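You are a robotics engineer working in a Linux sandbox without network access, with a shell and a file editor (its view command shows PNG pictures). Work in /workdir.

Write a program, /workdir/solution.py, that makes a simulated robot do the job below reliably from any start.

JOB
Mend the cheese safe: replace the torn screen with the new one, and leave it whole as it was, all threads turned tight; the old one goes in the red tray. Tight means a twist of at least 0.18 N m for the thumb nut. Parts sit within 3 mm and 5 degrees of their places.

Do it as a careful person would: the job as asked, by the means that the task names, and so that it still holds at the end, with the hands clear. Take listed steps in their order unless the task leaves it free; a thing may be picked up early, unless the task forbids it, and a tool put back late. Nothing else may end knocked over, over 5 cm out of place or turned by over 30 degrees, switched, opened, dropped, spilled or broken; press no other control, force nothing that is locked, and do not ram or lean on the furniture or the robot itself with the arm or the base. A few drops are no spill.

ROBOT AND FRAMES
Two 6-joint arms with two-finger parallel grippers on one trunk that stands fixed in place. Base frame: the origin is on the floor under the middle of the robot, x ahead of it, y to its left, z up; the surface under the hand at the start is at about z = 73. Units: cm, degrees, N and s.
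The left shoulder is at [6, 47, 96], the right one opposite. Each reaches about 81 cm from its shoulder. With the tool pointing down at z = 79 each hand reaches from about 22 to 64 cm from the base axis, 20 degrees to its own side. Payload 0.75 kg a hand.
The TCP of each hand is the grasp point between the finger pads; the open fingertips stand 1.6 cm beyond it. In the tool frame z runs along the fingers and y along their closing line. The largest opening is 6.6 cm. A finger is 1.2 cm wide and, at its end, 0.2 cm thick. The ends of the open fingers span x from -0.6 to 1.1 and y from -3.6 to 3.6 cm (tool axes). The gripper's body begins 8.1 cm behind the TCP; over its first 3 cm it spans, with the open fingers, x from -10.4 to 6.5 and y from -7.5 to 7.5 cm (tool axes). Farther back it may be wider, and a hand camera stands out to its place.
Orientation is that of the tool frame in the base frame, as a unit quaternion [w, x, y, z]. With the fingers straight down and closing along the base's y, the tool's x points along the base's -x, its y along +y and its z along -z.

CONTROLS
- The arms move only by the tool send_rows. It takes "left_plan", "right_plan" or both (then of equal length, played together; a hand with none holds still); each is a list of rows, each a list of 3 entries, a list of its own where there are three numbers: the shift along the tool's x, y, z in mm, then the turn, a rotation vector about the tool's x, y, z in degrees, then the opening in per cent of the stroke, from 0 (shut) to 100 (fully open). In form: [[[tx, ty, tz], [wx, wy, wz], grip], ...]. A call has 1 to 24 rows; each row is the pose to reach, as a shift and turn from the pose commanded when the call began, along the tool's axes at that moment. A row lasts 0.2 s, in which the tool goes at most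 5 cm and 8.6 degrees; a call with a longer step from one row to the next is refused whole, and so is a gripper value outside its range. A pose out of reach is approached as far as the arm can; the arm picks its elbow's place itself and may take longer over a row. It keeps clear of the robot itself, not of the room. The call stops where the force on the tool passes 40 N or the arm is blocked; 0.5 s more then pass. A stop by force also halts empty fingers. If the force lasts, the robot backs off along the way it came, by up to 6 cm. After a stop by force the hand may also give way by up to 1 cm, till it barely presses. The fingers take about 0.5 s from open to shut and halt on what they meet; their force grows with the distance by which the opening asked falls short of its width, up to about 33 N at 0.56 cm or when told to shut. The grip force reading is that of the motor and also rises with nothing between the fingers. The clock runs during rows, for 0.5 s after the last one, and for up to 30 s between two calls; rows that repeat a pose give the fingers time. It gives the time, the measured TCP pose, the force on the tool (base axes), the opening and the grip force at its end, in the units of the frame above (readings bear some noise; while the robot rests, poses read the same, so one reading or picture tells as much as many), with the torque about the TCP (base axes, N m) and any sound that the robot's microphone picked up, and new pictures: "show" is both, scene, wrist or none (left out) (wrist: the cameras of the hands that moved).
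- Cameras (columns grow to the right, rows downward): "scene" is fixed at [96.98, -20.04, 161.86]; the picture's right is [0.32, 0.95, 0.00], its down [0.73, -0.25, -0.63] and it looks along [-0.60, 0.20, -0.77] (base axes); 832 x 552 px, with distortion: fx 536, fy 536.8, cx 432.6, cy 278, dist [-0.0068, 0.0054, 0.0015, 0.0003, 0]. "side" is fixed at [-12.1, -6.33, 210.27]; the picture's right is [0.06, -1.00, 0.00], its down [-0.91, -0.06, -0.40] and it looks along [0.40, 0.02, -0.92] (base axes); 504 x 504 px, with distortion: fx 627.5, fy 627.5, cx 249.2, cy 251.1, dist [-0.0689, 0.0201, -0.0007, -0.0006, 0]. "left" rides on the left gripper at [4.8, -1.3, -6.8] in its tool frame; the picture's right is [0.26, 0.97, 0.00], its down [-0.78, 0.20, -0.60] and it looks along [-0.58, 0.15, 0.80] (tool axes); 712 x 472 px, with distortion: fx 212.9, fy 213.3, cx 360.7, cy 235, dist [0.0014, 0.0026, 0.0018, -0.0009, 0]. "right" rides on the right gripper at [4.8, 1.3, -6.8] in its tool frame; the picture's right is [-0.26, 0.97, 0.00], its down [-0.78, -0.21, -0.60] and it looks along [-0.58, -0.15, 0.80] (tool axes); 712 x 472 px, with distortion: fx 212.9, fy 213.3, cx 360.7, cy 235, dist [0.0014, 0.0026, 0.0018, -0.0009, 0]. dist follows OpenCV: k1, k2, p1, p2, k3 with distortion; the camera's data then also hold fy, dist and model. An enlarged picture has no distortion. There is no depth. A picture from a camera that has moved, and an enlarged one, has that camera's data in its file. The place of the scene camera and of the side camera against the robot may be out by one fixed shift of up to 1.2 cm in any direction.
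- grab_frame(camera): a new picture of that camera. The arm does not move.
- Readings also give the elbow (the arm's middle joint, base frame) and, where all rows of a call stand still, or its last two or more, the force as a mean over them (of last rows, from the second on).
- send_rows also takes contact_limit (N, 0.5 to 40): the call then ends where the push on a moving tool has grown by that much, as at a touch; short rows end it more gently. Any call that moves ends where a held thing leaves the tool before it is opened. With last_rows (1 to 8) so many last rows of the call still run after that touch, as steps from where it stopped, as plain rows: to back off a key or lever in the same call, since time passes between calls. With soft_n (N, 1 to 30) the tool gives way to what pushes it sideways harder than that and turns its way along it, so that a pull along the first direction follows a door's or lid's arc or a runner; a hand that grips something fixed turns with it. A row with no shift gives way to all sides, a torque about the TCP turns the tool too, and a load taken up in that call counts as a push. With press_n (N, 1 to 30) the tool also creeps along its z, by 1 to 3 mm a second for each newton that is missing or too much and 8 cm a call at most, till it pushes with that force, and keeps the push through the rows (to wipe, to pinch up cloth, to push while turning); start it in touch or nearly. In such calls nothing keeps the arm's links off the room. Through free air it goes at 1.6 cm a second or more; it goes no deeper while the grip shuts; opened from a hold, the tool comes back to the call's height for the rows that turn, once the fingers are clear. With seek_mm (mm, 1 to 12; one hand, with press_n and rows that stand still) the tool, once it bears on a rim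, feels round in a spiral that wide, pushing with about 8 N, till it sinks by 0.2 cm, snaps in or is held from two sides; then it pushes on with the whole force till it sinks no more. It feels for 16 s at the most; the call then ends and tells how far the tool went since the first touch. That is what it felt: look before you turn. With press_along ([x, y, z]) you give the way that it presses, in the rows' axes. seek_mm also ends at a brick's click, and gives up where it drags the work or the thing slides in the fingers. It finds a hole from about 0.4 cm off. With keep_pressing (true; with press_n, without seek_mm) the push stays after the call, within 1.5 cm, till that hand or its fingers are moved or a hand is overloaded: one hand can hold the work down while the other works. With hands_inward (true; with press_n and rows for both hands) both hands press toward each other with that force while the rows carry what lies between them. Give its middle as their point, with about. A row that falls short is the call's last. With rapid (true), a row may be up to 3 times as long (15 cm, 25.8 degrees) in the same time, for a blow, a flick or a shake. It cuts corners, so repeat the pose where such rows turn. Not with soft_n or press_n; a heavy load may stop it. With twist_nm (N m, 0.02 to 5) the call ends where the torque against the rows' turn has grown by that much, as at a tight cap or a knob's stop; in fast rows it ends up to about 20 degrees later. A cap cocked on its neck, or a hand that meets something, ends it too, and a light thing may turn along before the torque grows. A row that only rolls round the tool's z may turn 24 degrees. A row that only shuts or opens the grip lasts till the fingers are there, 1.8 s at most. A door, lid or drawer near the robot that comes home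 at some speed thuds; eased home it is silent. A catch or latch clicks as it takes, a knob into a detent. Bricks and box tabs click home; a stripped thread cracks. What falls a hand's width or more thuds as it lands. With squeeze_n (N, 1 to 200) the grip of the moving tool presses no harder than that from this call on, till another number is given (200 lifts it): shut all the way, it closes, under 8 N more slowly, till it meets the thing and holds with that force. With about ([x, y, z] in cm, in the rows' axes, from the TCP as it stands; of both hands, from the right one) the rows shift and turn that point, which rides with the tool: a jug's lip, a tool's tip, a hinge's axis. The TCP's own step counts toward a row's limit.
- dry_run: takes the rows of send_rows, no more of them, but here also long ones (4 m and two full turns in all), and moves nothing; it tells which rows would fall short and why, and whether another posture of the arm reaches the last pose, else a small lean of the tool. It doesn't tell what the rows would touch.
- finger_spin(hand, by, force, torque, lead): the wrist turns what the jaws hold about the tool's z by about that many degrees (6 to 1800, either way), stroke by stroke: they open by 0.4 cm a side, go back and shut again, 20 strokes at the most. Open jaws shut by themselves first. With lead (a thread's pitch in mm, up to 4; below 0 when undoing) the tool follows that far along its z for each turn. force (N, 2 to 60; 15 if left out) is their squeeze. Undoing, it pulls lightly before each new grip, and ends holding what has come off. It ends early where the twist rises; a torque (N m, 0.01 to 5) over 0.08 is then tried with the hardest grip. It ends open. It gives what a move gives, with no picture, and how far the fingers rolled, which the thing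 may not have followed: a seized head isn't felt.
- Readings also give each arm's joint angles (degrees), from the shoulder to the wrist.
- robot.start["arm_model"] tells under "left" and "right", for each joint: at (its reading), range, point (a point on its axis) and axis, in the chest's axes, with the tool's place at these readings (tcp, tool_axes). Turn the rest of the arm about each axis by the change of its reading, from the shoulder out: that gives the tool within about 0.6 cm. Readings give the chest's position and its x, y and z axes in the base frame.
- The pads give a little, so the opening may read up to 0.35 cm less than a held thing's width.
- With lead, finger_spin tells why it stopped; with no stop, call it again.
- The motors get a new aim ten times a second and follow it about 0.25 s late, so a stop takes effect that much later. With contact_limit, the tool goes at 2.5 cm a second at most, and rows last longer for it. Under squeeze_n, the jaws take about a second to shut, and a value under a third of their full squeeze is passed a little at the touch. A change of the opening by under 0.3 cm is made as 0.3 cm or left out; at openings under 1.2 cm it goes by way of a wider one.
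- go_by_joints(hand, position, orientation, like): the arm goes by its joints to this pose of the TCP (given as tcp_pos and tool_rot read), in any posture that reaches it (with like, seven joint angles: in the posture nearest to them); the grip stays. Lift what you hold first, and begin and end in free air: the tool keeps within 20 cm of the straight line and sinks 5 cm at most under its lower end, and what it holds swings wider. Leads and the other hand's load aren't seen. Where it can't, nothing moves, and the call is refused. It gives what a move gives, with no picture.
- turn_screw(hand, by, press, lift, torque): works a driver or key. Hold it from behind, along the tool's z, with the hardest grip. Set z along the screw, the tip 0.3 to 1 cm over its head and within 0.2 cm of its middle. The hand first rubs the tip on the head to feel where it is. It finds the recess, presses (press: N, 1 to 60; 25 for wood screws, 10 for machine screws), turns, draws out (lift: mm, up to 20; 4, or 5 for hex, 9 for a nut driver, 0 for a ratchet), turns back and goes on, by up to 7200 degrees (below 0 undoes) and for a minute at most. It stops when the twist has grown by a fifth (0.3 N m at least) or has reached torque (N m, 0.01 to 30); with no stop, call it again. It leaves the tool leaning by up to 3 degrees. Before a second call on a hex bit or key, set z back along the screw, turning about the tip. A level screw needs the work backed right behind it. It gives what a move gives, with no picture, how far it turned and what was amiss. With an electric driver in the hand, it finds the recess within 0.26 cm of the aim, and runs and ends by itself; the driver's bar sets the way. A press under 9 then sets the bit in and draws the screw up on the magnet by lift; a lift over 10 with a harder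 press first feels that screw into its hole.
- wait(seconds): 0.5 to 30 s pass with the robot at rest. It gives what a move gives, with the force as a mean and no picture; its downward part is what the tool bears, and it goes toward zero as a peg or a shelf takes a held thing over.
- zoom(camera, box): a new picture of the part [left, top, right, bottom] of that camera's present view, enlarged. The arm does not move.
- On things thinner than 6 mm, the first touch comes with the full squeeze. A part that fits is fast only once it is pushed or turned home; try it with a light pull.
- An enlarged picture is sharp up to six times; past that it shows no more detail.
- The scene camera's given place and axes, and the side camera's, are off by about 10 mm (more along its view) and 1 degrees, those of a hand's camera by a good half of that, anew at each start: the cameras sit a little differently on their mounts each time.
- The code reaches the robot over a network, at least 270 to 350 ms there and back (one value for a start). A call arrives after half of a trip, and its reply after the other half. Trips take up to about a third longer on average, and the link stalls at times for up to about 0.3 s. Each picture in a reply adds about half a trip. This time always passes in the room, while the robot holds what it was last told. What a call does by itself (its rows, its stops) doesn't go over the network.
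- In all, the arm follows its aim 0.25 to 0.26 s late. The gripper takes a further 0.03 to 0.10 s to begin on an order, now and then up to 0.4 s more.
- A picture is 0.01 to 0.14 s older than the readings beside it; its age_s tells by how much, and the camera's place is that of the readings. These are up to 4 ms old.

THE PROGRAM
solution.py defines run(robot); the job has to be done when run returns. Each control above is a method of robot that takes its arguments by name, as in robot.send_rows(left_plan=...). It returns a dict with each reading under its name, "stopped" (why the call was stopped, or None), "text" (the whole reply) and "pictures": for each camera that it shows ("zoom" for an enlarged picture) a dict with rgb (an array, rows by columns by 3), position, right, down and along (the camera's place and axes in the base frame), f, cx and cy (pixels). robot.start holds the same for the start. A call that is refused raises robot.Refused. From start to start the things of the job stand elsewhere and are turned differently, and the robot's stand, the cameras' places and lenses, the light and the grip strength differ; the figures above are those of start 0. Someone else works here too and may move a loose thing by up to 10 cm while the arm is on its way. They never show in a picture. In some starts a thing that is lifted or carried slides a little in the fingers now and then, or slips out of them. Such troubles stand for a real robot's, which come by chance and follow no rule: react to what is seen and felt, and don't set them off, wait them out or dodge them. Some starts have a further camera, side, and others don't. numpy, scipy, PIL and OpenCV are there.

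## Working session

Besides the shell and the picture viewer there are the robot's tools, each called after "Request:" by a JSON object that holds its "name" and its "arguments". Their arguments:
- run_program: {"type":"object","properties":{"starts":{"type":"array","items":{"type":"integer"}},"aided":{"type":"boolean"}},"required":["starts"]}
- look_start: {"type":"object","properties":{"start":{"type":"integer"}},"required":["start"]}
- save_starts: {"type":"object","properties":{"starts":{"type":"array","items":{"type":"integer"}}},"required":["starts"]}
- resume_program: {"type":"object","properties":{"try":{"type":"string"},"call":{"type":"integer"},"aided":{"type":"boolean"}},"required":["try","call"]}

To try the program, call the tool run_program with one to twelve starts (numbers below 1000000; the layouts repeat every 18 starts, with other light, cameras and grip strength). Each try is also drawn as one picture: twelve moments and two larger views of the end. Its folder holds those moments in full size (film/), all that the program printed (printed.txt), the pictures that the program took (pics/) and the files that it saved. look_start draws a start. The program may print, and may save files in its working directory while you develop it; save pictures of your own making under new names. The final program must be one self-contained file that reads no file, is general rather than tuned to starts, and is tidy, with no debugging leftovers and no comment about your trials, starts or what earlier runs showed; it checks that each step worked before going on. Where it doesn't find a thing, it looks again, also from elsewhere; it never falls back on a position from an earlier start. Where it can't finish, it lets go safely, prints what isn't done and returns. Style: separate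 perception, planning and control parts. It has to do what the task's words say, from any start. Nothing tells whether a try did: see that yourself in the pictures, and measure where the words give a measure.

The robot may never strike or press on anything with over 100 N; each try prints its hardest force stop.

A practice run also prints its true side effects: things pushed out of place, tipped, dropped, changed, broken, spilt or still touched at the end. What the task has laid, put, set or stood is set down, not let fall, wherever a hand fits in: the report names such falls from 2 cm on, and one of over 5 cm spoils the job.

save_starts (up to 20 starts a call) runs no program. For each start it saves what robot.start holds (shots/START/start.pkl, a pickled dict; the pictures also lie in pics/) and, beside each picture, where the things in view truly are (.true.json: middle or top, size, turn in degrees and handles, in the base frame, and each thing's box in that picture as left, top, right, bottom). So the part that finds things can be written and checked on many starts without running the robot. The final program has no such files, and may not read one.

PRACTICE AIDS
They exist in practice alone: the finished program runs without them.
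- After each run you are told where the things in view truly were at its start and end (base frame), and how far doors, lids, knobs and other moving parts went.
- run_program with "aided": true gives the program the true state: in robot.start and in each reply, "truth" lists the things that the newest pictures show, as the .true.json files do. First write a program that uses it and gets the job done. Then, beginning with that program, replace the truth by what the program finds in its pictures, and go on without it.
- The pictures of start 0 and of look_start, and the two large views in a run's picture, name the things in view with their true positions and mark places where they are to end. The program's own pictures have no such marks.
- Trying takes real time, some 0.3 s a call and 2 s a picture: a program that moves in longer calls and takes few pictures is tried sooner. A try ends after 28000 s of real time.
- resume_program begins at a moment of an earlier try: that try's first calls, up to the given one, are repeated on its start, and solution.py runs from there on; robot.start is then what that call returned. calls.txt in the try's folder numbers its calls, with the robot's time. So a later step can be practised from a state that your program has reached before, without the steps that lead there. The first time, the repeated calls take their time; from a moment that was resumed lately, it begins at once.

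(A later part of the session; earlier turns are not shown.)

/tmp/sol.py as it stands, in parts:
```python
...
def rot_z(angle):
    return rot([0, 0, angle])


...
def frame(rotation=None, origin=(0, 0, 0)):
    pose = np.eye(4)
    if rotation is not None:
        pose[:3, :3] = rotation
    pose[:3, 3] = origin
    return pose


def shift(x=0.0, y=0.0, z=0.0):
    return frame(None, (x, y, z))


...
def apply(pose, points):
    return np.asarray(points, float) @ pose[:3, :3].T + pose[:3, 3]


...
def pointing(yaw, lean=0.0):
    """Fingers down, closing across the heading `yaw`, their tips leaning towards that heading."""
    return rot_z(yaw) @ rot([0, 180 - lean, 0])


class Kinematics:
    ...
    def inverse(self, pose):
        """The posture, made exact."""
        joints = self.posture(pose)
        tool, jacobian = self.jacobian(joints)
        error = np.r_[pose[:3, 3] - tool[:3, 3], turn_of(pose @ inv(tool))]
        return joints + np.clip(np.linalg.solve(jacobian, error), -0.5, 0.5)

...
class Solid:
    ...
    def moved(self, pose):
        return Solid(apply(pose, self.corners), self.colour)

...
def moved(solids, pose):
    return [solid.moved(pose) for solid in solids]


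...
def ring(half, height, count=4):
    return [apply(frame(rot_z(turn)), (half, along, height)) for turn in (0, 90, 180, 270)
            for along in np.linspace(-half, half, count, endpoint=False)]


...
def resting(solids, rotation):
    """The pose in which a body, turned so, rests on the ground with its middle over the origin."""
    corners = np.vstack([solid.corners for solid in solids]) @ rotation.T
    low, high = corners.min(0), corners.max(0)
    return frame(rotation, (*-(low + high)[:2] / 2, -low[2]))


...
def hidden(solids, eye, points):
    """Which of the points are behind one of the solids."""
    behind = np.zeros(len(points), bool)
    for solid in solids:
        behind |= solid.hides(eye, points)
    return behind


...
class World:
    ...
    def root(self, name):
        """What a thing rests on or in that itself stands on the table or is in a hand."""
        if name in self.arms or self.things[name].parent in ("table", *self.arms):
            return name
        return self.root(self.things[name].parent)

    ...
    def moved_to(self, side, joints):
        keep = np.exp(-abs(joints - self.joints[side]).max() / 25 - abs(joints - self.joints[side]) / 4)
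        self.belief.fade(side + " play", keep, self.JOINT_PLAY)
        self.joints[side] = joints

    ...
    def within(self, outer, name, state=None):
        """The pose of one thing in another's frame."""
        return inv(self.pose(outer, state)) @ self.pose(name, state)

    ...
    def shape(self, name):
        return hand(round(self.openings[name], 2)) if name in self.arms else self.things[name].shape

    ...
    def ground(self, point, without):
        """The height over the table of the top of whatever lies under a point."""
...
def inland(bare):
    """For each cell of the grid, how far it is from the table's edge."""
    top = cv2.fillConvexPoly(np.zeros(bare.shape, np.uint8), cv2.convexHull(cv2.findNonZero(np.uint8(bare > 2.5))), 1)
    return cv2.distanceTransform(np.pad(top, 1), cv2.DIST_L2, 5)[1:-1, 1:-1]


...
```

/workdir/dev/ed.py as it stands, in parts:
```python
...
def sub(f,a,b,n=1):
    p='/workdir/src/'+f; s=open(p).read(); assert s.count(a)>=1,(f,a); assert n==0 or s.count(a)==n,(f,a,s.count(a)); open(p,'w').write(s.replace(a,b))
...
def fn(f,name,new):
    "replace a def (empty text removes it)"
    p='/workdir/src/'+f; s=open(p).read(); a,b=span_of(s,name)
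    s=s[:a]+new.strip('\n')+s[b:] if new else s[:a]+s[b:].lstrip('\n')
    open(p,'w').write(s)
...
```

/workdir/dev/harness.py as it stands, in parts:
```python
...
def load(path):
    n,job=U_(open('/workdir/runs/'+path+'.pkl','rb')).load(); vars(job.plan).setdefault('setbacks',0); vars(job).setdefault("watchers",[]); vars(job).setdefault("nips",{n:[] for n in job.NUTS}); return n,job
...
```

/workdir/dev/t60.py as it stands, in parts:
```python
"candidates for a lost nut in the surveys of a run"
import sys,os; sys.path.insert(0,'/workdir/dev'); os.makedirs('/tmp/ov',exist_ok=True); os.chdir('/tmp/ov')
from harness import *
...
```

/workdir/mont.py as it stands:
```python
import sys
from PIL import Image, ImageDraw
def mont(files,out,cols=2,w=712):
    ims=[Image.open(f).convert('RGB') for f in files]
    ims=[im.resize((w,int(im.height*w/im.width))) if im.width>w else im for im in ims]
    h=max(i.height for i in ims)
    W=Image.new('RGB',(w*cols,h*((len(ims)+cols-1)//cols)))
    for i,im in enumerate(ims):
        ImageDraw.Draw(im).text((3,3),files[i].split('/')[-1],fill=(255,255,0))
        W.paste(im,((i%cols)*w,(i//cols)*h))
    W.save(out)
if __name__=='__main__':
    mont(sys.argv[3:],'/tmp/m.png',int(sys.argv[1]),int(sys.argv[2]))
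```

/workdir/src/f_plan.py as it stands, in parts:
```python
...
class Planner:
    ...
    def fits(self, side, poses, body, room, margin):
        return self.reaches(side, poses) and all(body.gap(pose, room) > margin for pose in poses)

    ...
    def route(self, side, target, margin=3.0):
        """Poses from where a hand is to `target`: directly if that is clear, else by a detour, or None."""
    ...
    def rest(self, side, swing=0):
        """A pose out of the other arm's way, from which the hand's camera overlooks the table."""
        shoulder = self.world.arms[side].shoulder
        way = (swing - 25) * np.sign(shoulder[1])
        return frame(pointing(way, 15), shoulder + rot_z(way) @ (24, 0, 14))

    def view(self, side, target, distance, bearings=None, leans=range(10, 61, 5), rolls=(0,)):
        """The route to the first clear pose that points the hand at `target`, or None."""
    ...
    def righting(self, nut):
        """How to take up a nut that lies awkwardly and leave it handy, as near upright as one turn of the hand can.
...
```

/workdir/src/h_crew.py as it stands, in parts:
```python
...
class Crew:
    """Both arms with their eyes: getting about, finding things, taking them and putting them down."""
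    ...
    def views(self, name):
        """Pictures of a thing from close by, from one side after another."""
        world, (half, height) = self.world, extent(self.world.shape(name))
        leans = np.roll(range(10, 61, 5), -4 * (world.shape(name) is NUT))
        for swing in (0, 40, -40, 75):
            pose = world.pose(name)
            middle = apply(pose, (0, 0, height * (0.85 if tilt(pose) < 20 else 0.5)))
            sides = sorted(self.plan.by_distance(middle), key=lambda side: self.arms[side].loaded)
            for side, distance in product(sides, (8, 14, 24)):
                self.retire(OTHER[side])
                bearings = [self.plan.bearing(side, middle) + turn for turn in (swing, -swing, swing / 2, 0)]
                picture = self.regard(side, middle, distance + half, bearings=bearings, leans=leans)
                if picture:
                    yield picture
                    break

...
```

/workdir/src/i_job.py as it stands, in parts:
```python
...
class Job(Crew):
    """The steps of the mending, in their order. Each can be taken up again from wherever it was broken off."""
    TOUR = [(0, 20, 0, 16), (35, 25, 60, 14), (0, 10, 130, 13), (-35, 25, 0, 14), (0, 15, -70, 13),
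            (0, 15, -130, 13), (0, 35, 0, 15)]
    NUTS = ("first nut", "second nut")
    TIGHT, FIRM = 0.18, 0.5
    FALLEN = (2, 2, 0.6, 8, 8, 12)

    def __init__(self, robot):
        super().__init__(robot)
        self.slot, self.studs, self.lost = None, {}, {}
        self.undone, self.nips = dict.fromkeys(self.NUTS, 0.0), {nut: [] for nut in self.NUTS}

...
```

View /tmp/m.png

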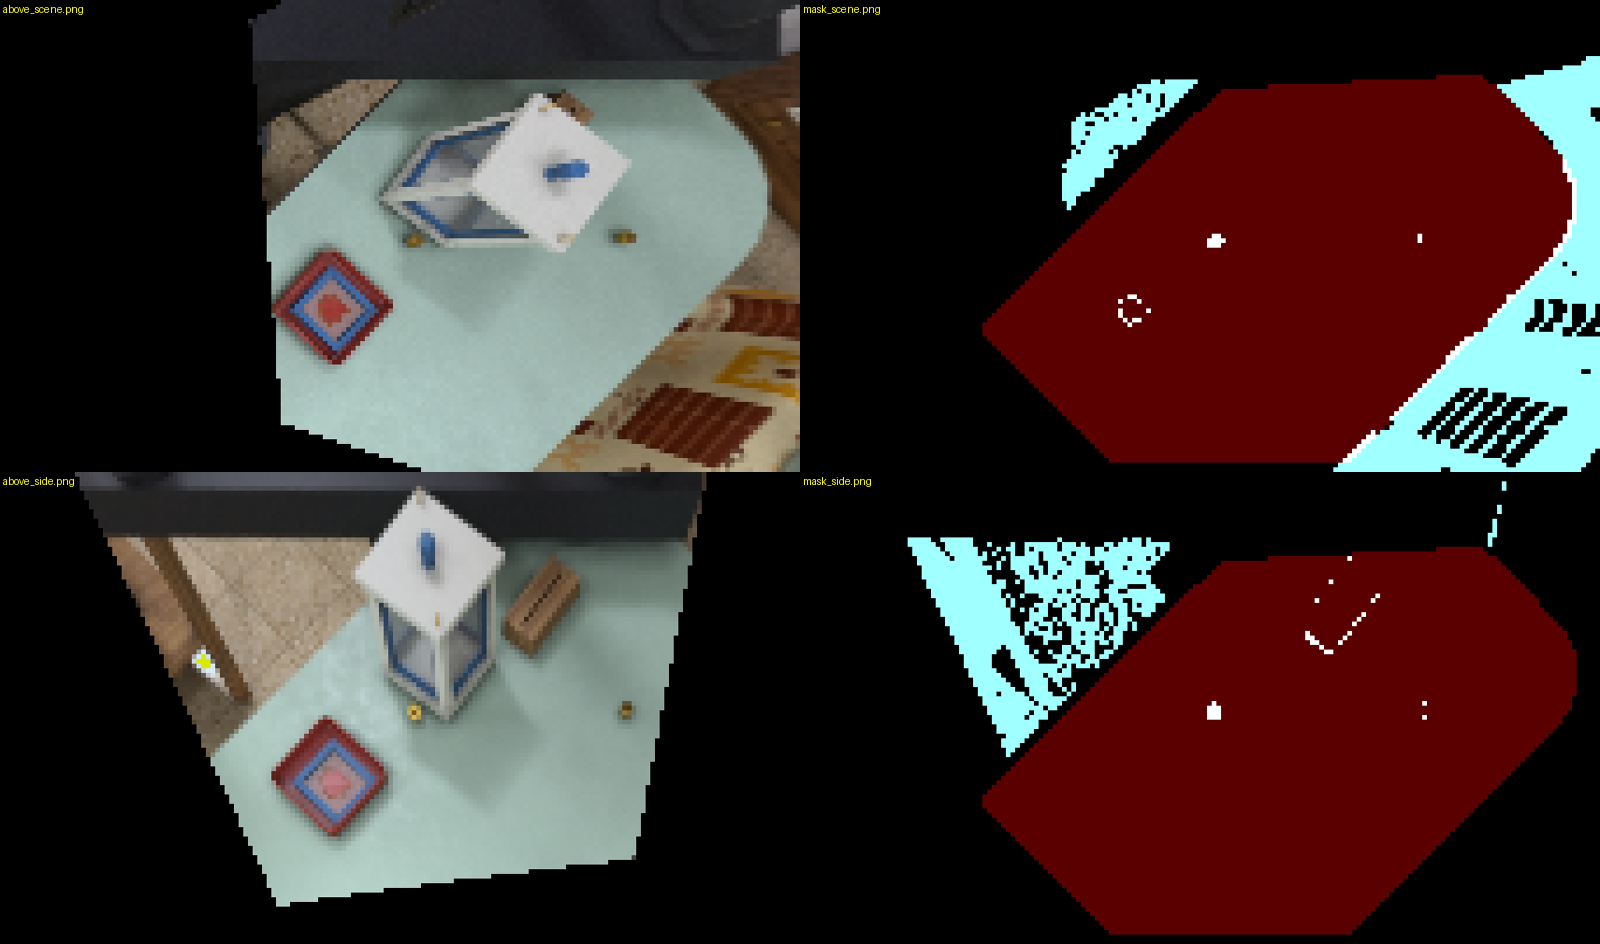

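```bash
cd /workdir && python mont.py 1 712 runs/041_start230/pics/537_left.png 2>/dev/null || ls runs/041_start230/pics/53*; sed -n 1,140p src/b_shapes.py
```

```text
runs/041_start230/pics/530_right.json
runs/041_start230/pics/530_right.png
runs/041_start230/pics/533_scene.json
runs/041_start230/pics/533_scene.png
runs/041_start230/pics/534_right.json
runs/041_start230/pics/534_right.png
runs/041_start230/pics/535_left.json
runs/041_start230/pics/535_left.png
runs/041_start230/pics/536_side.json
runs/041_start230/pics/536_side.png
runs/041_start230/pics/538_left.json
runs/041_start230/pics/538_left.png
# ======================================================================== shapes

class Solid:
    """A convex body. One without a colour is never looked for: it only hides what is behind it."""

    def __init__(self, corners, colour=None):
        self.corners, self.colour = np.array(corners, float), colour
        self.middle = self.corners.mean(0)
        hull = ConvexHull(self.corners)
        self.planes = np.unique(hull.equations.round(6), axis=0)
        pairs = [(i, j) for i, around in enumerate(hull.neighbors) for j in around
                 if j > i and norm(hull.equations[i] - hull.equations[j]) > 1e-5]
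        self.ends = np.array([self.corners[np.intersect1d(hull.simplices[i], hull.simplices[j])]
                              for i, j in pairs])
        self.sides = hull.equations[np.array(pairs)]
        self.wire = np.vstack([np.linspace(a, b, min(int(norm(b - a) / 1.2) + 2, 16)) for a, b in self.ends])

    def moved(self, pose):
        return Solid(apply(pose, self.corners), self.colour)

    def outline(self, eye, spacing):
        """Points along the silhouette as seen from `eye`: the columns of an Outline."""
        facing = self.sides @ np.r_[eye, 1] > 0
        rim = facing[:, 0] != facing[:, 1]
        starts, spans = self.ends[rim, 0], self.ends[rim, 1] - self.ends[rim, 0]
        lengths = norm(spans, axis=1)
        counts = np.round(lengths / spacing + 0.2).astype(int)
        which = np.repeat(np.arange(len(counts)), counts)
        shares = (np.arange(len(which)) - (np.cumsum(counts) - counts)[which] + 0.5) / counts[which]
        return (starts[which] + spans[which] * shares[:, None], (spans / lengths[:, None])[which],
                -self.sides[rim, :, :3].sum(1)[which], lengths[which] / counts[which],
                np.full(len(which), self.colour))

    def hides(self, eye, points):
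        height = self.planes @ np.r_[eye, 1] + 0.02
        rate = (points - eye) @ self.planes[:, :3].T
        crossing = -height / np.where(abs(rate) < 1e-9, 1e-9, rate)
        enter = np.where(rate < 0, crossing, -np.inf).max(1)
        leave = np.where(rate >= 0, crossing, np.inf).min(1)
        return (enter < leave) & (enter < 1) & (leave > 0)


def box(x, y, z, colour=None, bevel=0.0):
    """A box between the given bounds, with its edges cut back by `bevel`."""
    corners = np.array([[a, b, c] for a in x for b in y for c in z], float)
    if bevel:
        inward = bevel * np.sign(corners.mean(0) - corners)
        corners = np.vstack([corners + inward * (1 - axis) for axis in np.eye(3)])
    return Solid(corners, colour)


def turned(profile, colour=None, half=0.0):
    """An upright round body from its (radius, height) profile; with `half`, a square one with round corners."""
    angles = np.radians(np.arange(7.5, 360, 15))
    around = np.c_[np.cos(angles), np.sin(angles)]
    return Solid([[*(radius * way + half * np.sign(way)), height] for radius, height in profile for way in around],
                 colour)


def moved(solids, pose):
    return [solid.moved(pose) for solid in solids]


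def span(half):
    return -half, half


def marks(colour, weight, points):
    """Places where a thing shows a colour or, with a negative weight, does not."""
    return [(*point, colour, weight / len(points)) for point in points]


def ring(half, height, count=4):
    return [apply(frame(rot_z(turn)), (half, along, height)) for turn in (0, 90, 180, 270)
            for along in np.linspace(-half, half, count, endpoint=False)]


def extent(shape):
    """A shape's half width and height."""
    top = np.vstack([solid.corners for solid in shape.bulk]).max(0)
    return top[:2].max(), top[2]


def resting(solids, rotation):
    """The pose in which a body, turned so, rests on the ground with its middle over the origin."""
    corners = np.vstack([solid.corners for solid in solids]) @ rotation.T
    low, high = corners.min(0), corners.max(0)
    return frame(rotation, (*-(low + high)[:2] / 2, -low[2]))


def finger_section(side, opening, back, swell=0.0):
    return [[x, side * (opening / 2 + y), FINGER_END - back]
            for x in (-0.23 - 0.324 * back - swell, 0.78 + 0.205 * back + swell)
            for y in (0.01 + 0.085 * back - swell, 0.17 + 0.433 * back + swell)]


@lru_cache(maxsize=None)
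def hand(opening):
    """A hand in its tool frame."""
    def finger(side, tip, root, swell=0.0, colour=None):
        return Solid(finger_section(side, opening, tip, swell) + finger_section(side, opening, root, swell), colour)

    seen = [part for side in (-1, 1) for part in (finger(side, 0, 2.6, colour="black"), finger(side, 2.2, 7, 0.1))]
    bulk = [part for side in (-1, 1) for part in (finger(side, 0, 4), finger(side, 4, 9.7, 0.4))]
    return Shape(seen, bulk + HAND_BODY, [])


# What a thing looks like, what must not be hit, the colours by which its place is found, and the poses that it may
# have at such a place.
Shape = namedtuple("Shape", "solids bulk marks rests",
                   defaults=[[frame(rot_z(turn)) for turn in (0, 15, -15, 30, -30, 45)]])
NOTHING = Shape([], [], [])

TABLE_HEIGHT = 73.0
TABLE = Shape([], [box((0, 100), span(85), (-20, 0))], [])
ROBOT_BEAM = box((-15, 17), span(60), (60, 90))
FINGER_END, WIDEST = 1.62, 6.6
PADS = shift(0.27, 0, 1.0)
HAND_BODY = [Solid([[x, y, z] for x, z in ((3, -9), (3, -7.4), (5.6, -6.1), (6.6, -7.6), (6.2, -9))
                    for y in span(2.6)]),
             box((-4, 3.5), span(7.5), (-15, -8.1)), box((-11.8, -4), span(2.8), (-15, -8.1)),
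             box(span(3.5), span(3.5), (-24, -15))]

# A nut's, the roof's and a screen's frames have their origin in the middle of the underside.
NUT_WIDTH, NUT_MIDDLE, PITCH, THREAD = 2.6, 1.1, 0.1, 0.6
NUT = Shape([turned([(1.22, 0.55), (1.3, 0.62), (1.3, 1.53), (1.22, 1.6)], "brass"),
             turned([(0.68, 0), (0.68, 0.6)], "brass"), turned([(0.31, 1.59), (0.31, 1.6)], "hollow")],
            [box(span(1.2), span(1.2), (0, 1.6))],
            marks("brass", 1, [(0, 0, 1.2), *ring(0.5, 1.2, 1)]) + marks("brass", -1, ring(2.8, 1.2, 2)))
NUT = NUT._replace(rests=[resting(NUT.solids, rot_z(turn) @ rot([0, slant, 0])) for slant, turns in
                          ((0, 1), (180, 1), (90, 8), (44, 8)) for turn in range(0, 45 * turns, 45)])

KNOB_WIDTH, KNOB_MIDDLE = 2.7, 3.1
ROOF = Shape([box(span(9.6), span(9.6), (0, 1), "white"), box(span(9.6), span(9.6), (0.99, 1), "white"),
              turned([(1.1, 2.2), (1.35, 2.45), (1.35, 3.7), (1.1, 4.0)], "blue"), turned([(1.1, 1), (0.9, 2.3)])],
             [box(span(9.6), span(9.6), (0, 1)), box(span(1.25), span(1.25), (1, 4))],
             marks("blue", 0.5, [(0, 0, 3)]) + marks("pale", 0.5, ring(5, 1) + ring(8.4, 1))
             + marks("pale", -0.3, ring(11, 1)) + marks("blue", -0.6, ring(5, 1)))

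SCREEN_THICK, SCREEN_HALF, SCREEN_TALL, SCREEN_LIFT = 0.68, 6.84, 12.9, 14.0
```

View /tmp/m.png

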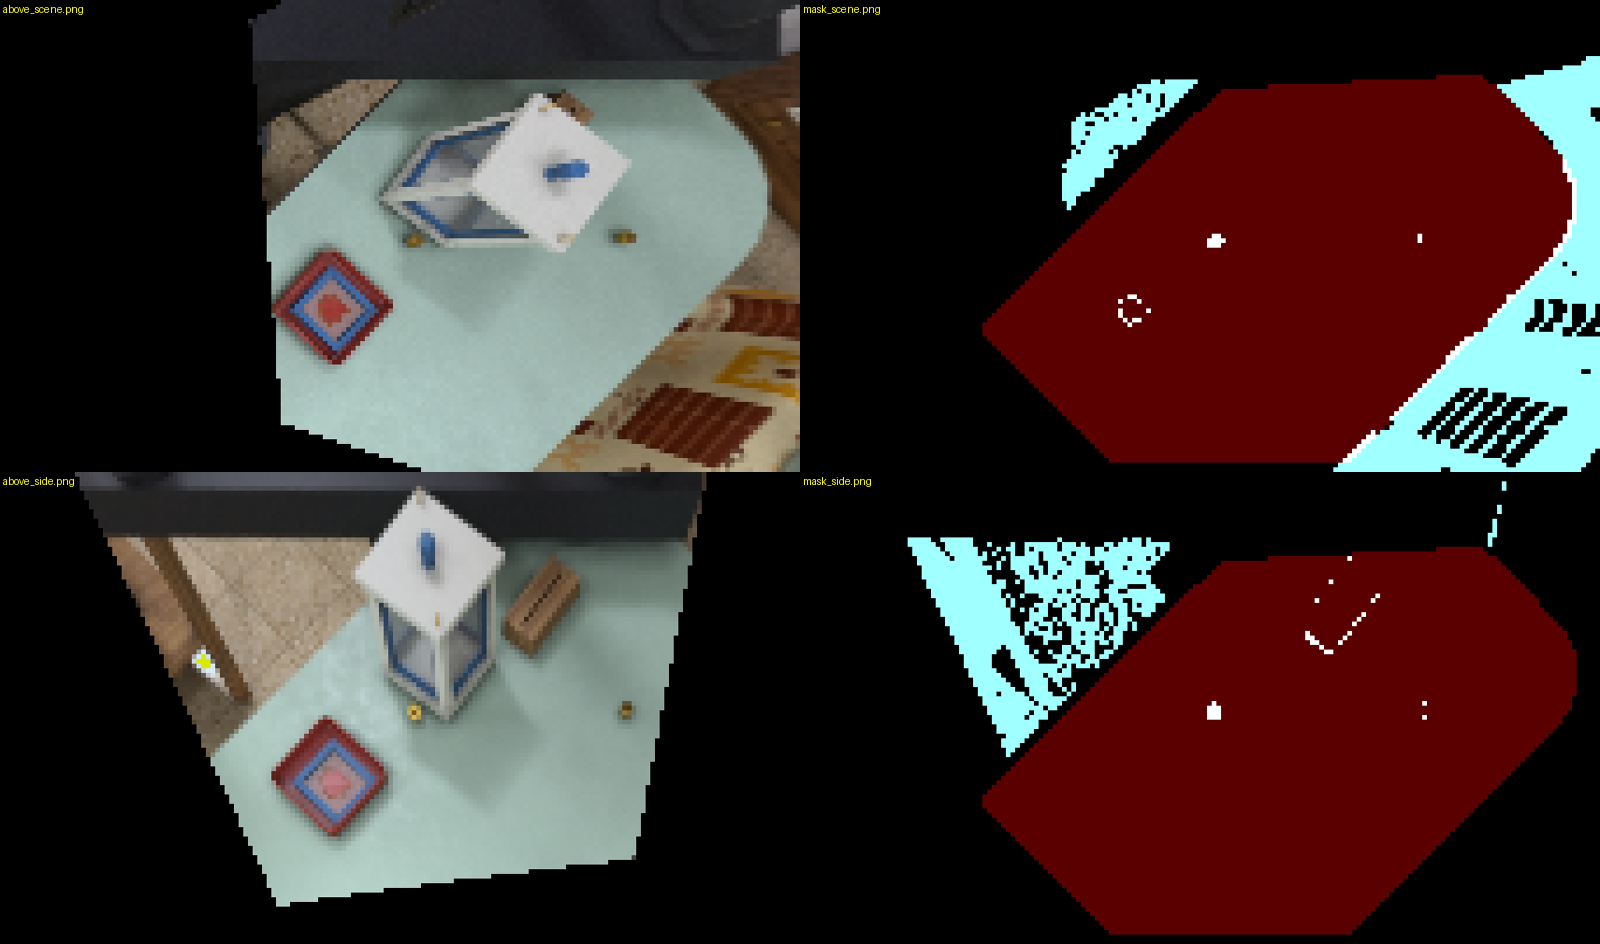

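View /workdir/runs/041_start230/pics/538_left.png

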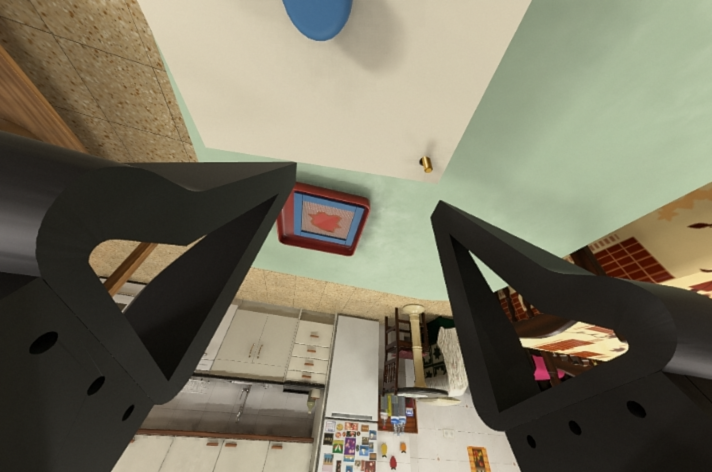

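```bash
cd /workdir && sed -n 140,200p src/b_shapes.py; grep -n "def hidden" -A10 src/*.py; sed -n 95,330p src/d_world.py
```

```text
SCREEN_THICK, SCREEN_HALF, SCREEN_TALL, SCREEN_LIFT = 0.68, 6.84, 12.9, 14.0
SCREEN = Shape([*(box(span(0.34), span(SCREEN_HALF), z, "blue", 0.08) for z in ((0, 1.5), (11.4, 12.9))),
                *(box(span(0.34), y, (0, 12.9), "blue", 0.08) for y in ((-6.84, -5.34), (5.34, 6.84))),
                box(span(0.04), span(5.4), (1.4, 11.5))],
               [box(span(0.34), span(SCREEN_HALF), (0, SCREEN_TALL))],
               marks("blue", 1, ring(5.9, 0.7)) + marks("blue", -0.6, ring(3, 0.7) + ring(8.4, 0.7)))
ON_ITS_BACK = resting(SCREEN.bulk, rot([0, -90, 0]))
SCREEN = SCREEN._replace(rests=[frame(rot_z(turn)) @ ON_ITS_BACK for turn in range(0, 180, 15)])
UPSIDE_DOWN = frame(rot([180, 0, 0]), (0, 0, SCREEN_TALL))

# The other frames have their origin on the table, under the thing's middle.
HOLDER_SLOT = shift(z=1.0)
HOLDER = Shape([box(span(4), span(8.5), (0, 3), "wood", 0.1)], [box(span(4), span(8.5), (0, 3))], [])
FULL_HOLDER = Shape(HOLDER.solids + moved(SCREEN.solids, HOLDER_SLOT), HOLDER.bulk + moved(SCREEN.bulk, HOLDER_SLOT),
                    marks("blue", 0.35, [(0, y, 13.2) for y in range(-6, 7, 2)])
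                    + marks("blue", 0.35, [(0, y, z) for y in span(6.1) for z in (5, 8, 11)])
                    + marks("blue", -0.4, [(0, y, z) for y in (-9, 0, 9) for z in (8, 16)])
                    + marks("wood", 0.3, [(x, y, 3) for x in span(2.5) for y in (-7.5, -3, 3, 7.5)]))

TRAY_FLOOR, TRAY_INSIDE = 0.4, 8.7
TRAY = Shape([turned([(1.15, 0), (1.42, 2.5)], "red", 7.5)],
             [box(span(9), span(9), (0, TRAY_FLOOR)),
              *(box((8.5, 9), span(9), (0, 2.5)).moved(frame(rot_z(turn))) for turn in (0, 90, 180, 270))],
             marks("red", 1, ring(3, 1) + ring(7.6, 1)) + marks("red", -1, ring(10.8, 1)))

POST_TOP, ROOF_TOP, STUD_TOP = 15.2, 16.2, 17.6
ROOF_SEAT = shift(z=POST_TOP)
STUDS = [shift(-7.75, 7.75, ROOF_TOP), shift(7.75, -7.75, ROOF_TOP)]
SLOTS = [frame(rot_z(turn)) @ shift(-7.4, 0, 2.2) for turn in (0, 90, 180, 270)]
STUD = Shape([turned([(0.25, 0), (0.25, STUD_TOP - ROOF_TOP)], "brass")], [], [])
# A post's core and the lips of its grooves bury each other's edges where their faces are flush.
POST = [box((6.9, 8.47), (6.9, 8.47), (2.2, POST_TOP + 0.03), "white"), box((6.35, 7), (6.35, 7), (2.2, POST_TOP)),
        *(box(*bounds, (2.2, POST_TOP), "white") for bounds in permutations([(7.8, 8.5), (6.35, 8.47)]))]
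BARE_STUD = turned([(0.25, -1), (0.25, STUD_TOP - ROOF_TOP)], "brass")
STUD_BULK = [box(span(0.25), span(0.25), (-1, 1.4)).moved(stud) for stud in STUDS]
SAFE_BULK = [box(span(8.8), span(8.8), (0, POST_TOP))] + STUD_BULK
SAFE_FRAME = [box((6.35, 8.5), (6.35, 8.5), (0, POST_TOP)).moved(frame(rot_z(turn)))
              for turn in (0, 90, 180, 270)] + STUD_BULK
ROOF_MARKS = [(x, y, z + POST_TOP, *rest) for x, y, z, *rest in ROOF.marks]
ROOFED_SAFE = Shape(moved(ROOF.solids, ROOF_SEAT) + SAFE_BULK[:1], moved(ROOF.bulk, ROOF_SEAT) + SAFE_BULK, ROOF_MARKS)
SHUT_SAFE = Shape(ROOFED_SAFE.solids + [part.moved(stud) for stud in STUDS for part in NUT.solids],
                  ROOFED_SAFE.bulk + [part.moved(stud) for stud in STUDS for part in NUT.bulk],
                  ROOF_MARKS + [(*apply(stud, point), colour, 0.3 * weight) for stud in STUDS
                                for *point, colour, weight in NUT.marks],
                  [frame(rot_z(turn)) for turn in range(0, 180, 15)])


@lru_cache(maxsize=None)
def open_safe(empty=None):
    """The safe without its roof, and without the screen of one slot."""
    slots = [slot for index, slot in enumerate(SLOTS) if index != empty]
    solids = [part.moved(slot) for slot in slots for part in SCREEN.solids]
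    solids += [part.moved(frame(rot_z(turn))) for turn in (0, 90, 180, 270) for part in POST]
    solids += [BARE_STUD.moved(stud) for stud in STUDS] + [box(span(8.8), span(8.8), (0, 2.2))]
    bars = [apply(slot, (0, y, 12.2)) for slot in slots for y in (-5, -2, 2, 5)]
    return Shape(solids, SAFE_BULK, marks("blue", 1, bars) + marks("blue", -0.5, ring(11, 14.4) + ring(4, 14.4)))


src/c_picture.py:86:def hidden(solids, eye, points):
src/c_picture.py-87-    """Which of the points are behind one of the solids."""
src/c_picture.py-88-    behind = np.zeros(len(points), bool)
src/c_picture.py-89-    for solid in solids:
src/c_picture.py-90-        behind |= solid.hides(eye, points)
src/c_picture.py-91-    return behind
src/c_picture.py-92-
src/c_picture.py-93-
src/c_picture.py-94-def visible_outline(picture, solids, pose, screens):
src/c_picture.py-95-    """The sampled outline of a thing at `pose` in the camera's frame, as far as the picture can show it."""
src/c_picture.py-96-    eye = inv(pose)[:3, 3]
    SLID = np.array([0.35, 0.05, 0.35, 0.6, 6.0, 0.6])

    def __init__(self, start):
        self.belief, self.things, self.gains = Belief(), {}, {}
        self.arms = {side: Kinematics(start, side) for side in ("left", "right")}
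        self.joints = {side: arm.home for side, arm in self.arms.items()}
        self.openings = {side: start[side + "_opening"] for side in self.arms}
        self.put("table", None, shift(z=TABLE_HEIGHT), (0, 0, 0.4, 0, 0, 0), TABLE)
        for side in self.arms:
            self.belief.reset(side, self.JOINT_OFFSETS)
            self.belief.reset(side + " play", self.JOINT_PLAY)
        self.cameras = list(start["pictures"])
        for camera, data in start["pictures"].items():
            pose = Picture(camera, data).pose
            if camera in self.arms:
                self.put(camera + " camera", camera, inv(self.arms[camera].tool) @ pose,
                         (0.4, 0.4, 0.6, 0.3, 0.3, 0.3))
            else:
                self.put(camera + " camera", None, pose, (0.9, 0.9, 1.3, 0.8, 0.8, 0.8))

    def put(self, name, parent, pose, spread, shape=None, pivot=None):
        """Begin anew with a thing, at `pose` in its parent's frame."""
        shape = shape or (self.shape(name) if name in self.things else NOTHING)
        pivot = pose if pivot is None else pivot
        self.things[name] = Thing(parent, pivot, inv(pivot) @ pose, shape)
        self.belief.reset(name, spread)

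    def hold(self, name, side, pose, spread):
        """Let a thing go along with a hand from now on, at `pose` in its tool frame."""
        self.put(name, side, pose, spread, pivot=PADS)

    def forget(self, name):
        self.things.pop(name, None)

    def root(self, name):
        """What a thing rests on or in that itself stands on the table or is in a hand."""
        if name in self.arms or self.things[name].parent in ("table", *self.arms):
            return name
        return self.root(self.things[name].parent)

    def held(self, side):
        return [name for name, thing in self.things.items() if thing.parent == side and thing.shape.bulk]

    def reshape(self, name, shape):
        self.things[name] = self.things[name]._replace(shape=shape)

    def moved_to(self, side, joints):
        keep = np.exp(-abs(joints - self.joints[side]).max() / 25 - abs(joints - self.joints[side]) / 4)
        self.belief.fade(side + " play", keep, self.JOINT_PLAY)
        self.joints[side] = joints

    def offsets(self, side, state=None):
        state = self.belief.mean if state is None else state
        return state[self.belief.slots[side]] + state[self.belief.slots[side + " play"]]

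    def pose(self, name, state=None):
        if name is None:
            return np.eye(4)
        state = self.belief.mean if state is None else state
        if name in self.arms:
            return self.arms[name].forward(self.joints[name] + self.offsets(name, state))
        thing = self.things[name]
        return self.pose(thing.parent, state) @ thing.pivot @ nudge(state[self.belief.slots[name]]) @ thing.pose

    def within(self, outer, name, state=None):
        """The pose of one thing in another's frame."""
        return inv(self.pose(outer, state)) @ self.pose(name, state)

    def groups(self, name):
        if name is None:
            return set()
        return {name, name + " play"} if name in self.arms else {name} | self.groups(self.things[name].parent)

    def expect(self, outer, name):
        """The pose of one thing in another's frame, its slopes and its covariance."""
        pose, slopes = self.belief.linearise(lambda state: self.within(outer, name, state),
                                             self.groups(outer) ^ self.groups(name))
        return pose, slopes, slopes @ self.belief.cov @ slopes.T

    def shape(self, name):
        return hand(round(self.openings[name], 2)) if name in self.arms else self.things[name].shape

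    def cover(self, name):
        """The solids with which a thing hides others. The tray is known by its outline but is hollow."""
        return TRAY.bulk if self.shape(name) is TRAY else self.shape(name).solids

    def ground(self, point, without):
        """The height over the table of the top of whatever lies under a point."""
        tops = [0.0]
        for name, thing in self.things.items():
            if thing.shape.solids and without not in (name, self.root(name)) and thing.parent not in self.arms:
                pose = self.within("table", name)
                line = apply(inv(pose), [(*point[:2], 40), (*point[:2], -5)])
                tops += [apply(pose, solid.corners)[:, 2].max() for solid in thing.shape.bulk
                         if solid.hides(line[0], line[1:])[0]]
        return max(tops)

    def landed(self, place, name):
        """A thing's place, lifted on to anything low that lies there."""
        step = self.ground(place[:3, 3], name) - place[2, 3]
        return shift(z=step * (abs(step) < 3.2)) @ place

    def picture(self, camera, data):
        picture = Picture(camera, data, self.gains.get(camera, 1.0))
        if camera in self.arms:
            tool = picture.pose @ inv(self.things[camera + " camera"].pivot)
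            self.moved_to(camera, self.arms[camera].inverse(tool))
        return picture

    def balance(self, picture):
        """Set a camera's white balance by the white roof on the safe."""
        points = ring(2, ROOF_TOP) + ring(4, ROOF_TOP) + ring(6, ROOF_TOP, 8)
        pixels = picture.project(apply(self.within(picture.camera + " camera", "safe"), points))
        samples = picture.rgb[tuple(pixels[picture.inside(pixels)].round().astype(int).T[::-1])]
        samples = samples[samples.min(1) > 0.6 * np.percentile(samples.min(1), 90)] if len(samples) else samples
        if len(samples) >= 10:
            self.gains[picture.camera] = 200 / np.median(samples, 0)
            picture.set_gain(self.gains[picture.camera])

    def observe(self, picture, name, search=False):
        """Look for a thing where it is expected and learn from it. Returns the sighting, or None."""
        camera, solids = picture.camera + " camera", self.shape(name).solids
        expected, slopes, doubt = self.expect(camera, name)
        screens = [(self.within(camera, other), self.cover(other)) for other in [*self.things, *self.arms]
                   if other != name and self.shape(other).solids and not (search and self.root(other) == name)]
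        guesses = [None] + (rough_poses(picture, solids, expected, doubt, screens) if search else [])
        fits = [fit_outline(picture, solids, expected, doubt, screens, guess) for guess in guesses]
        fit = max(filter(None, fits), key=lambda fit: fit.share * fit.count, default=None)
        if fit:
            step = step_of(inv(expected) @ fit.pose)
            surprise = step @ np.linalg.solve(doubt + 1e-8 * np.eye(6), step)
            SEEN(picture, name, fit, step, surprise)
            if fit.share >= 0.5 and surprise < 60:
                self.belief.learn(slopes, step, fit.information)
                return Sighting(fit.share, fit.count, surprise)
        return None

    def best_of(self, name, trials, enough):
        """Settle on the one of some ways of observing a thing that the pictures bear out best. Returns its sightings.

        The first is favoured, and is taken at once if its sightings are good `enough`.
        """
        before, outcomes = self.belief, []
        for trial in trials:
            self.belief = deepcopy(before)
            seen = trial()
            merit = sum(each.share ** 2 * each.count * np.exp(-each.surprise / 80) for each in seen if each)
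            outcomes.append((merit * (1 if outcomes else 1.15), self.belief, self.things[name], seen))
            if len(outcomes) == 1 and enough(seen):
                break
        _, self.belief, self.things[name], seen = max(outcomes, key=lambda outcome: outcome[0])
        return seen

    def choose(self, name, pictures, guesses, share):
        """Settle on the best guess at a thing's pose, or on the first if every picture shows a share of its outline.

        Each guess holds the arguments of `put`, or none for the present belief, and tells whether to search round it.
        """
        def trial(*guess):
            if guess[:-1]:
                self.put(name, *guess[:-1])
            return [self.observe(picture, name, guess[-1]) for picture in pictures]

        return self.best_of(name, [partial(trial, *guess) for guess in guesses],
                            lambda seen: all(each and each.share > share for each in seen))

    def recheck(self, picture, name):
        """Observe what a thing stands on, then the thing. If they fit poorly, they or the arm may be farther off."""
        root = self.root(name)

        def trial(slack, play):
            self.belief.loosen(root, np.multiply(slack, self.belief.spread(root) > 0))
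            if picture.camera in self.arms:
                self.belief.loosen(picture.camera + " play", play * self.JOINT_PLAY)
            return [self.observe(picture, each, play > 0) for each in dict.fromkeys((root, name))]

        return self.best_of(name, [partial(trial, on_table(0.12, 0.8), 0), partial(trial, on_table(0.8, 4), 3)],
                            lambda seen: seen[-1] and all(each.share > 0.6 > each.surprise / 40
                                                          for each in seen if each))

    def track_held(self, name, pictures):
        """Follow a held thing, which may have slid or swung round between the pads."""
        side, shape = self.things[name].parent, self.shape(name)
        pose = inv(PADS) @ between_pads(self.within(side, name), shape)
        ways = [(0, self.IN_HAND), (0, self.SLID)]
        ways += [(way * swing, self.IN_HAND) for swing in (6, 12, 20, 30, 45, 60) for way in (-1, 1)]
        return self.choose(name, pictures, [(side, PADS @ frame(rot([0, swing, 0])) @ pose, spread, shape, PADS,
                                             spread is not self.IN_HAND) for swing, spread in ways], 0.65)
```

```bash
cd /workdir && cat dev/ed.py && cat > /tmp/e1.py <<'E'
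import sys; sys.path.insert(0,'/workdir/dev')
from ed import *
fn('f_plan.py','view','''    def view(self, side, target, distance, bearings=None, leans=range(10, 61, 5), rolls=(0,), past=()):
        """The route to the first clear pose from which a hand's camera sees `target` past some solids, or None."""
        body, room, eye = self.body(side), self.room(side), self.world.within(side, side + " camera")[:3, 3]
        around = target + np.array(ring(1, 0, 1))
        for bearing, lean, roll in product(bearings or [self.bearing(side, target)], leans, rolls):
            pose = frame(pointing(bearing, lean) @ rot_z(roll), target) @ shift(z=-distance)
            if not hidden(past, apply(pose, eye), around).any() and self.fits(side, [pose], body, room, 2.5):
                path = self.route(side, pose)
                if path:
                    return path
        return None
''')
sub('h_crew.py','''        leans = np.roll(range(10, 61, 5), -4 * (world.shape(name) is NUT))
''','''        leans = np.roll(range(10, 61, 5), -4 * (world.shape(name) is NUT))
        past = moved(world.shape("safe").bulk, world.pose("safe")) if world.root(name) != "safe" else []
''')
sub('h_crew.py','bearings=bearings, leans=leans)\n                if picture:\n                    yield','bearings=bearings, leans=leans, past=past)\n                if picture:\n                    yield')
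E
python /tmp/e1.py; cat > dev/t61.py <<'E'
"can a nut that has fallen round the safe be seen and taken? usage: N runs..."
import sys,os; sys.path.insert(0,'/workdir/dev'); os.chdir('/tmp/ov')
from harness import *
import collections
N=int(sys.argv[1]); tot=collections.Counter(); rows=[]
for run in sys.argv[2:]:
    run=os.path.basename(run.rstrip('/'))
    if not os.path.exists(f'/workdir/runs/{run}/ck_9.pkl'): continue
    n,job=load(f'{run}/ck_9'); W,P=job.world,job.plan; nut='second nut'; rng=np.random.default_rng(int(run.split('start')[1]))
    for s in OTHER: W.moved_to(s,W.arms[s].inverse(P.rest(s)))
    top=inland(P.bare); k=0
    while k<N:
        d=10.2+rng.exponential(5); loc=rot_z(90*rng.integers(4))@(d,rng.uniform(-d,d),0); p=apply(W.within('table','safe'),loc); p[2]=0
        i,j=int(round(p[0])),int(round(p[1]))+85
        if not(0<=i<101 and 0<=j<171) or top[i,j]<1: continue
        W.put(nut,'table',Crew.AWAY,np.zeros(6))
        if max(W.ground(p+q,nut) for q in ring(1.3,0,1)+[np.zeros(3)] if abs(apply(inv(W.within('table','safe')),p+q))[:2].max()>9.7)>0: continue
        k+=1; slant=rng.choice([180,44,90,0],p=[.35,.45,.1,.1])
        W.put(nut,'table',shift(*p)@resting(NUT.solids,rot_z(rng.uniform(0,360))@rot([0,slant,0])),np.zeros(6))
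        seen=[]
        job.retire=lambda *a,**k:None
        job.regard=lambda side,target,distance,**w:(P.view(side,target,distance,**w) and (side,distance))
        seen=list(islice(job.views(nut),2))
        try: r=P.righting(nut)[:3]
        except Trouble: r=None
        key=('near' if d<14 else 'far',len(seen),bool(r)); tot[key]+=1
        if len(seen)<2 or not r: print(run[-3:],'d %.1f'%d,p[:2].round(),slant,'reach',[round(norm((p-W.arms[s].shoulder)[:2])) for s in OTHER],seen,r,flush=True)
print(sorted(tot.items()))
E
time python dev/t61.py 8 runs/041_start*
```

```text
"tiny editing helpers"
import re
def sub(f,a,b,n=1):
    p='/workdir/src/'+f; s=open(p).read(); assert s.count(a)>=1,(f,a); assert n==0 or s.count(a)==n,(f,a,s.count(a)); open(p,'w').write(s.replace(a,b))
def span_of(s,name):
    m=re.search(r'^( *)(def|class) '+name+r'\b',s,re.M); assert m,name
    ind=len(m[1]); e=re.search(r'\n+(?= {0,%d}[^\s)])'%ind,s[m.end():])
    return m.start(),(m.end()+e.start() if e else len(s.rstrip('\n')))
def fn(f,name,new):
    "replace a def (empty text removes it)"
    p='/workdir/src/'+f; s=open(p).read(); a,b=span_of(s,name)
    s=s[:a]+new.strip('\n')+s[b:] if new else s[:a]+s[b:].lstrip('\n')
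    open(p,'w').write(s)
def after(f,name,new):
    p='/workdir/src/'+f; s=open(p).read(); a,b=span_of(s,name); gap='\n\n' if new.lstrip('\n').startswith(' ') else '\n\n\n'
    open(p,'w').write(s[:b]+gap+new.strip('\n')+s[b:])
216 d 13.1 [55. 26.] 44 reach [53, 88] [('left', np.float64(25.2)), ('left', np.float64(9.2))] None
216 d 17.2 [64.  2.] 44 reach [73, 75] [('right', np.float64(15.2)), ('left', np.float64(25.2))] None
216 d 11.4 [58.  5.] 180 reach [66, 73] [('right', np.float64(9.2)), ('right', np.float64(15.2))] None
216 d 18.6 [65.  6.] 44 reach [71, 79] [('left', np.float64(25.2)), ('left', np.float64(25.2))] None
218 d 24.9 [ 57. -27.] 44 reach [90, 55] [('right', np.float64(9.2)), ('right', np.float64(9.2))] None
218 d 11.3 [33.  6.] 180 reach [49, 59] [('left', np.float64(15.2)), ('left', np.float64(9.2))] None
218 d 15.6 [59. -2.] 44 reach [72, 69] [('right', np.float64(15.2)), ('right', np.float64(15.2))] None
218 d 19.4 [ 62. -10.] 44 reach [80, 67] [('right', np.float64(25.2)), ('right', np.float64(9.2))] None
218 d 21.8 [ 64. -15.] 44 reach [85, 67] [('right', np.float64(15.2)), ('right', np.float64(9.2))] None
218 d 10.5 [ 38. -11.] 44 reach [66, 48] [('right', np.float64(15.2)), ('right', np.float64(9.2))] None
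223 d 34.3 [76. 13.] 180 reach [78, 93] [('left', np.float64(9.2)), ('left', np.float64(9.2))] None
223 d 10.4 [31.  6.] 180 reach [48, 58] [('left', np.float64(25.2)), ('left', np.float64(25.2))] None
223 d 10.4 [48. 17.] 90 reach [51, 76] [('left', np.float64(15.2)), ('left', np.float64(9.2))] None
223 d 11.0 [57. -2.] 180 reach [71, 68] [('right', np.float64(25.2)), ('right', np.float64(9.2))] None
225 d 11.6 [25.  6.] 90 reach [45, 57] [('left', np.float64(25.2)), ('left', np.float64(9.2))] None
225 d 13.1 [30.  8.] 90 reach [45, 60] [('left', np.float64(15.2)), ('left', np.float64(9.2))] None
225 d 11.7 [ 23. -14.] 180 reach [63, 38] [('right', np.float64(25.2)), ('right', np.float64(15.2))] None
230 d 10.2 [54.  9.] 0 reach [61, 73] [('right', np.float64(15.2)), ('right', np.float64(15.2))] None
230 d 14.3 [31. 19.] 44 reach [37, 71] [('left', np.float64(9.2)), ('left', np.float64(9.2))] None
230 d 13.0 [ 43. -10.] 44 reach [68, 52] [('right', np.float64(9.2)), ('right', np.float64(9.2))] None
232 d 10.6 [33.  7.] 44 reach [48, 61] [('left', np.float64(25.2)), ('left', np.float64(25.2))] None
232 d 10.9 [33. 18.] 44 reach [40, 70] [('left', np.float64(15.2)), ('left', np.float64(9.2))] None
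232 d 14.1 [48. -2.] 90 reach [65, 62] [('right', np.float64(15.2)), ('right', np.float64(9.2))] None
232 d 11.8 [55. 16.] 44 reach [58, 80] [('left', np.float64(15.2)), ('left', np.float64(15.2))] None
232 d 13.2 [38. -3.] 44 reach [60, 54] [('right', np.float64(9.2)), ('right', np.float64(9.2))] None
235 d 19.5 [67. 21.] 44 reach [66, 91] [('left', np.float64(25.2)), ('left', np.float64(9.2))] None
235 d 13.3 [61.  9.] 0 reach [67, 78] [('left', np.float64(15.2)), ('left', np.float64(15.2))] None
235 d 10.3 [58.  3.] 180 reach [68, 72] [] None
240 d 11.0 [53.  2.] 44 reach [65, 68] [('left', np.float64(25.2)), ('left', np.float64(25.2))] None
240 d 14.9 [57. -2.] 44 reach [71, 69] [('right', np.float64(25.2)), ('right', np.float64(9.2))] None
240 d 10.7 [52.  6.] 90 reach [61, 70] [('left', np.float64(25.2)), ('left', np.float64(25.2))] None
240 d 11.1 [53.  2.] 44 reach [65, 68] [('left', np.float64(25.2)), ('left', np.float64(25.2))] None
240 d 14.0 [57. -2.] 0 reach [70, 68] [('right', np.float64(25.2)), ('right', np.float64(9.2))] None
240 d 11.6 [50. -4.] 44 reach [67, 61] [('right', np.float64(25.2)), ('right', np.float64(9.2))] None
242 d 11.5 [ 32. -10.] 44 reach [62, 45] [('right', np.float64(9.2)), ('right', np.float64(9.2))] None
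242 d 11.9 [53.  6.] 44 reach [63, 71] [('left', np.float64(25.2)), ('left', np.float64(9.2))] None
242 d 11.9 [55.  3.] 90 reach [66, 70] [('left', np.float64(25.2)), ('left', np.float64(9.2))] None
242 d 12.8 [56.  2.] 180 reach [67, 70] [('left', np.float64(25.2)), ('left', np.float64(9.2))] None
242 d 11.8 [55.  3.] 180 reach [66, 70] [('left', np.float64(25.2)), ('left', np.float64(9.2))] None
245 d 11.8 [52. -0.] 0 reach [66, 66] [('right', np.float64(15.2)), ('right', np.float64(15.2))] None
245 d 13.8 [52. -5.] 90 reach [69, 63] [('right', np.float64(25.2)), ('right', np.float64(9.2))] None
245 d 12.8 [28.  7.] 180 reach [45, 59] [('left', np.float64(15.2)), ('left', np.float64(15.2))] None
246 d 10.3 [33. 25.] 180 reach [35, 77] [('left', np.float64(15.2)), ('left', np.float64(9.2))] None
246 d 11.5 [41. 20.] 180 reach [44, 76] [('left', np.float64(25.2)), ('left', np.float64(15.2))] None
251 d 15.2 [55. 17.] 44 reach [57, 81] [('left', np.float64(15.2)), ('left', np.float64(9.2))] None
251 d 12.0 [52. 13.] 180 reach [58, 76] [('left', np.float64(25.2)), ('left', np.float64(9.2))] None
251 d 14.0 [58. -5.] 180 reach [73, 66] [('right', np.float64(25.2)), ('right', np.float64(9.2))] None
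251 d 10.3 [54. -6.] 0 reach [71, 63] [('right', np.float64(25.2)), ('right', np.float64(9.2))] None
251 d 11.5 [31. -2.] 44 reach [55, 51] [('right', np.float64(25.2)), ('right', np.float64(15.2))] None
[(('far', 2, False), 14), (('far', 2, True), 21), (('near', 0, False), 1), (('near', 2, False), 34), (('near', 2, True), 26)]
real	0m47.654s
user	0m47.553s
sys	0m0.139s
```

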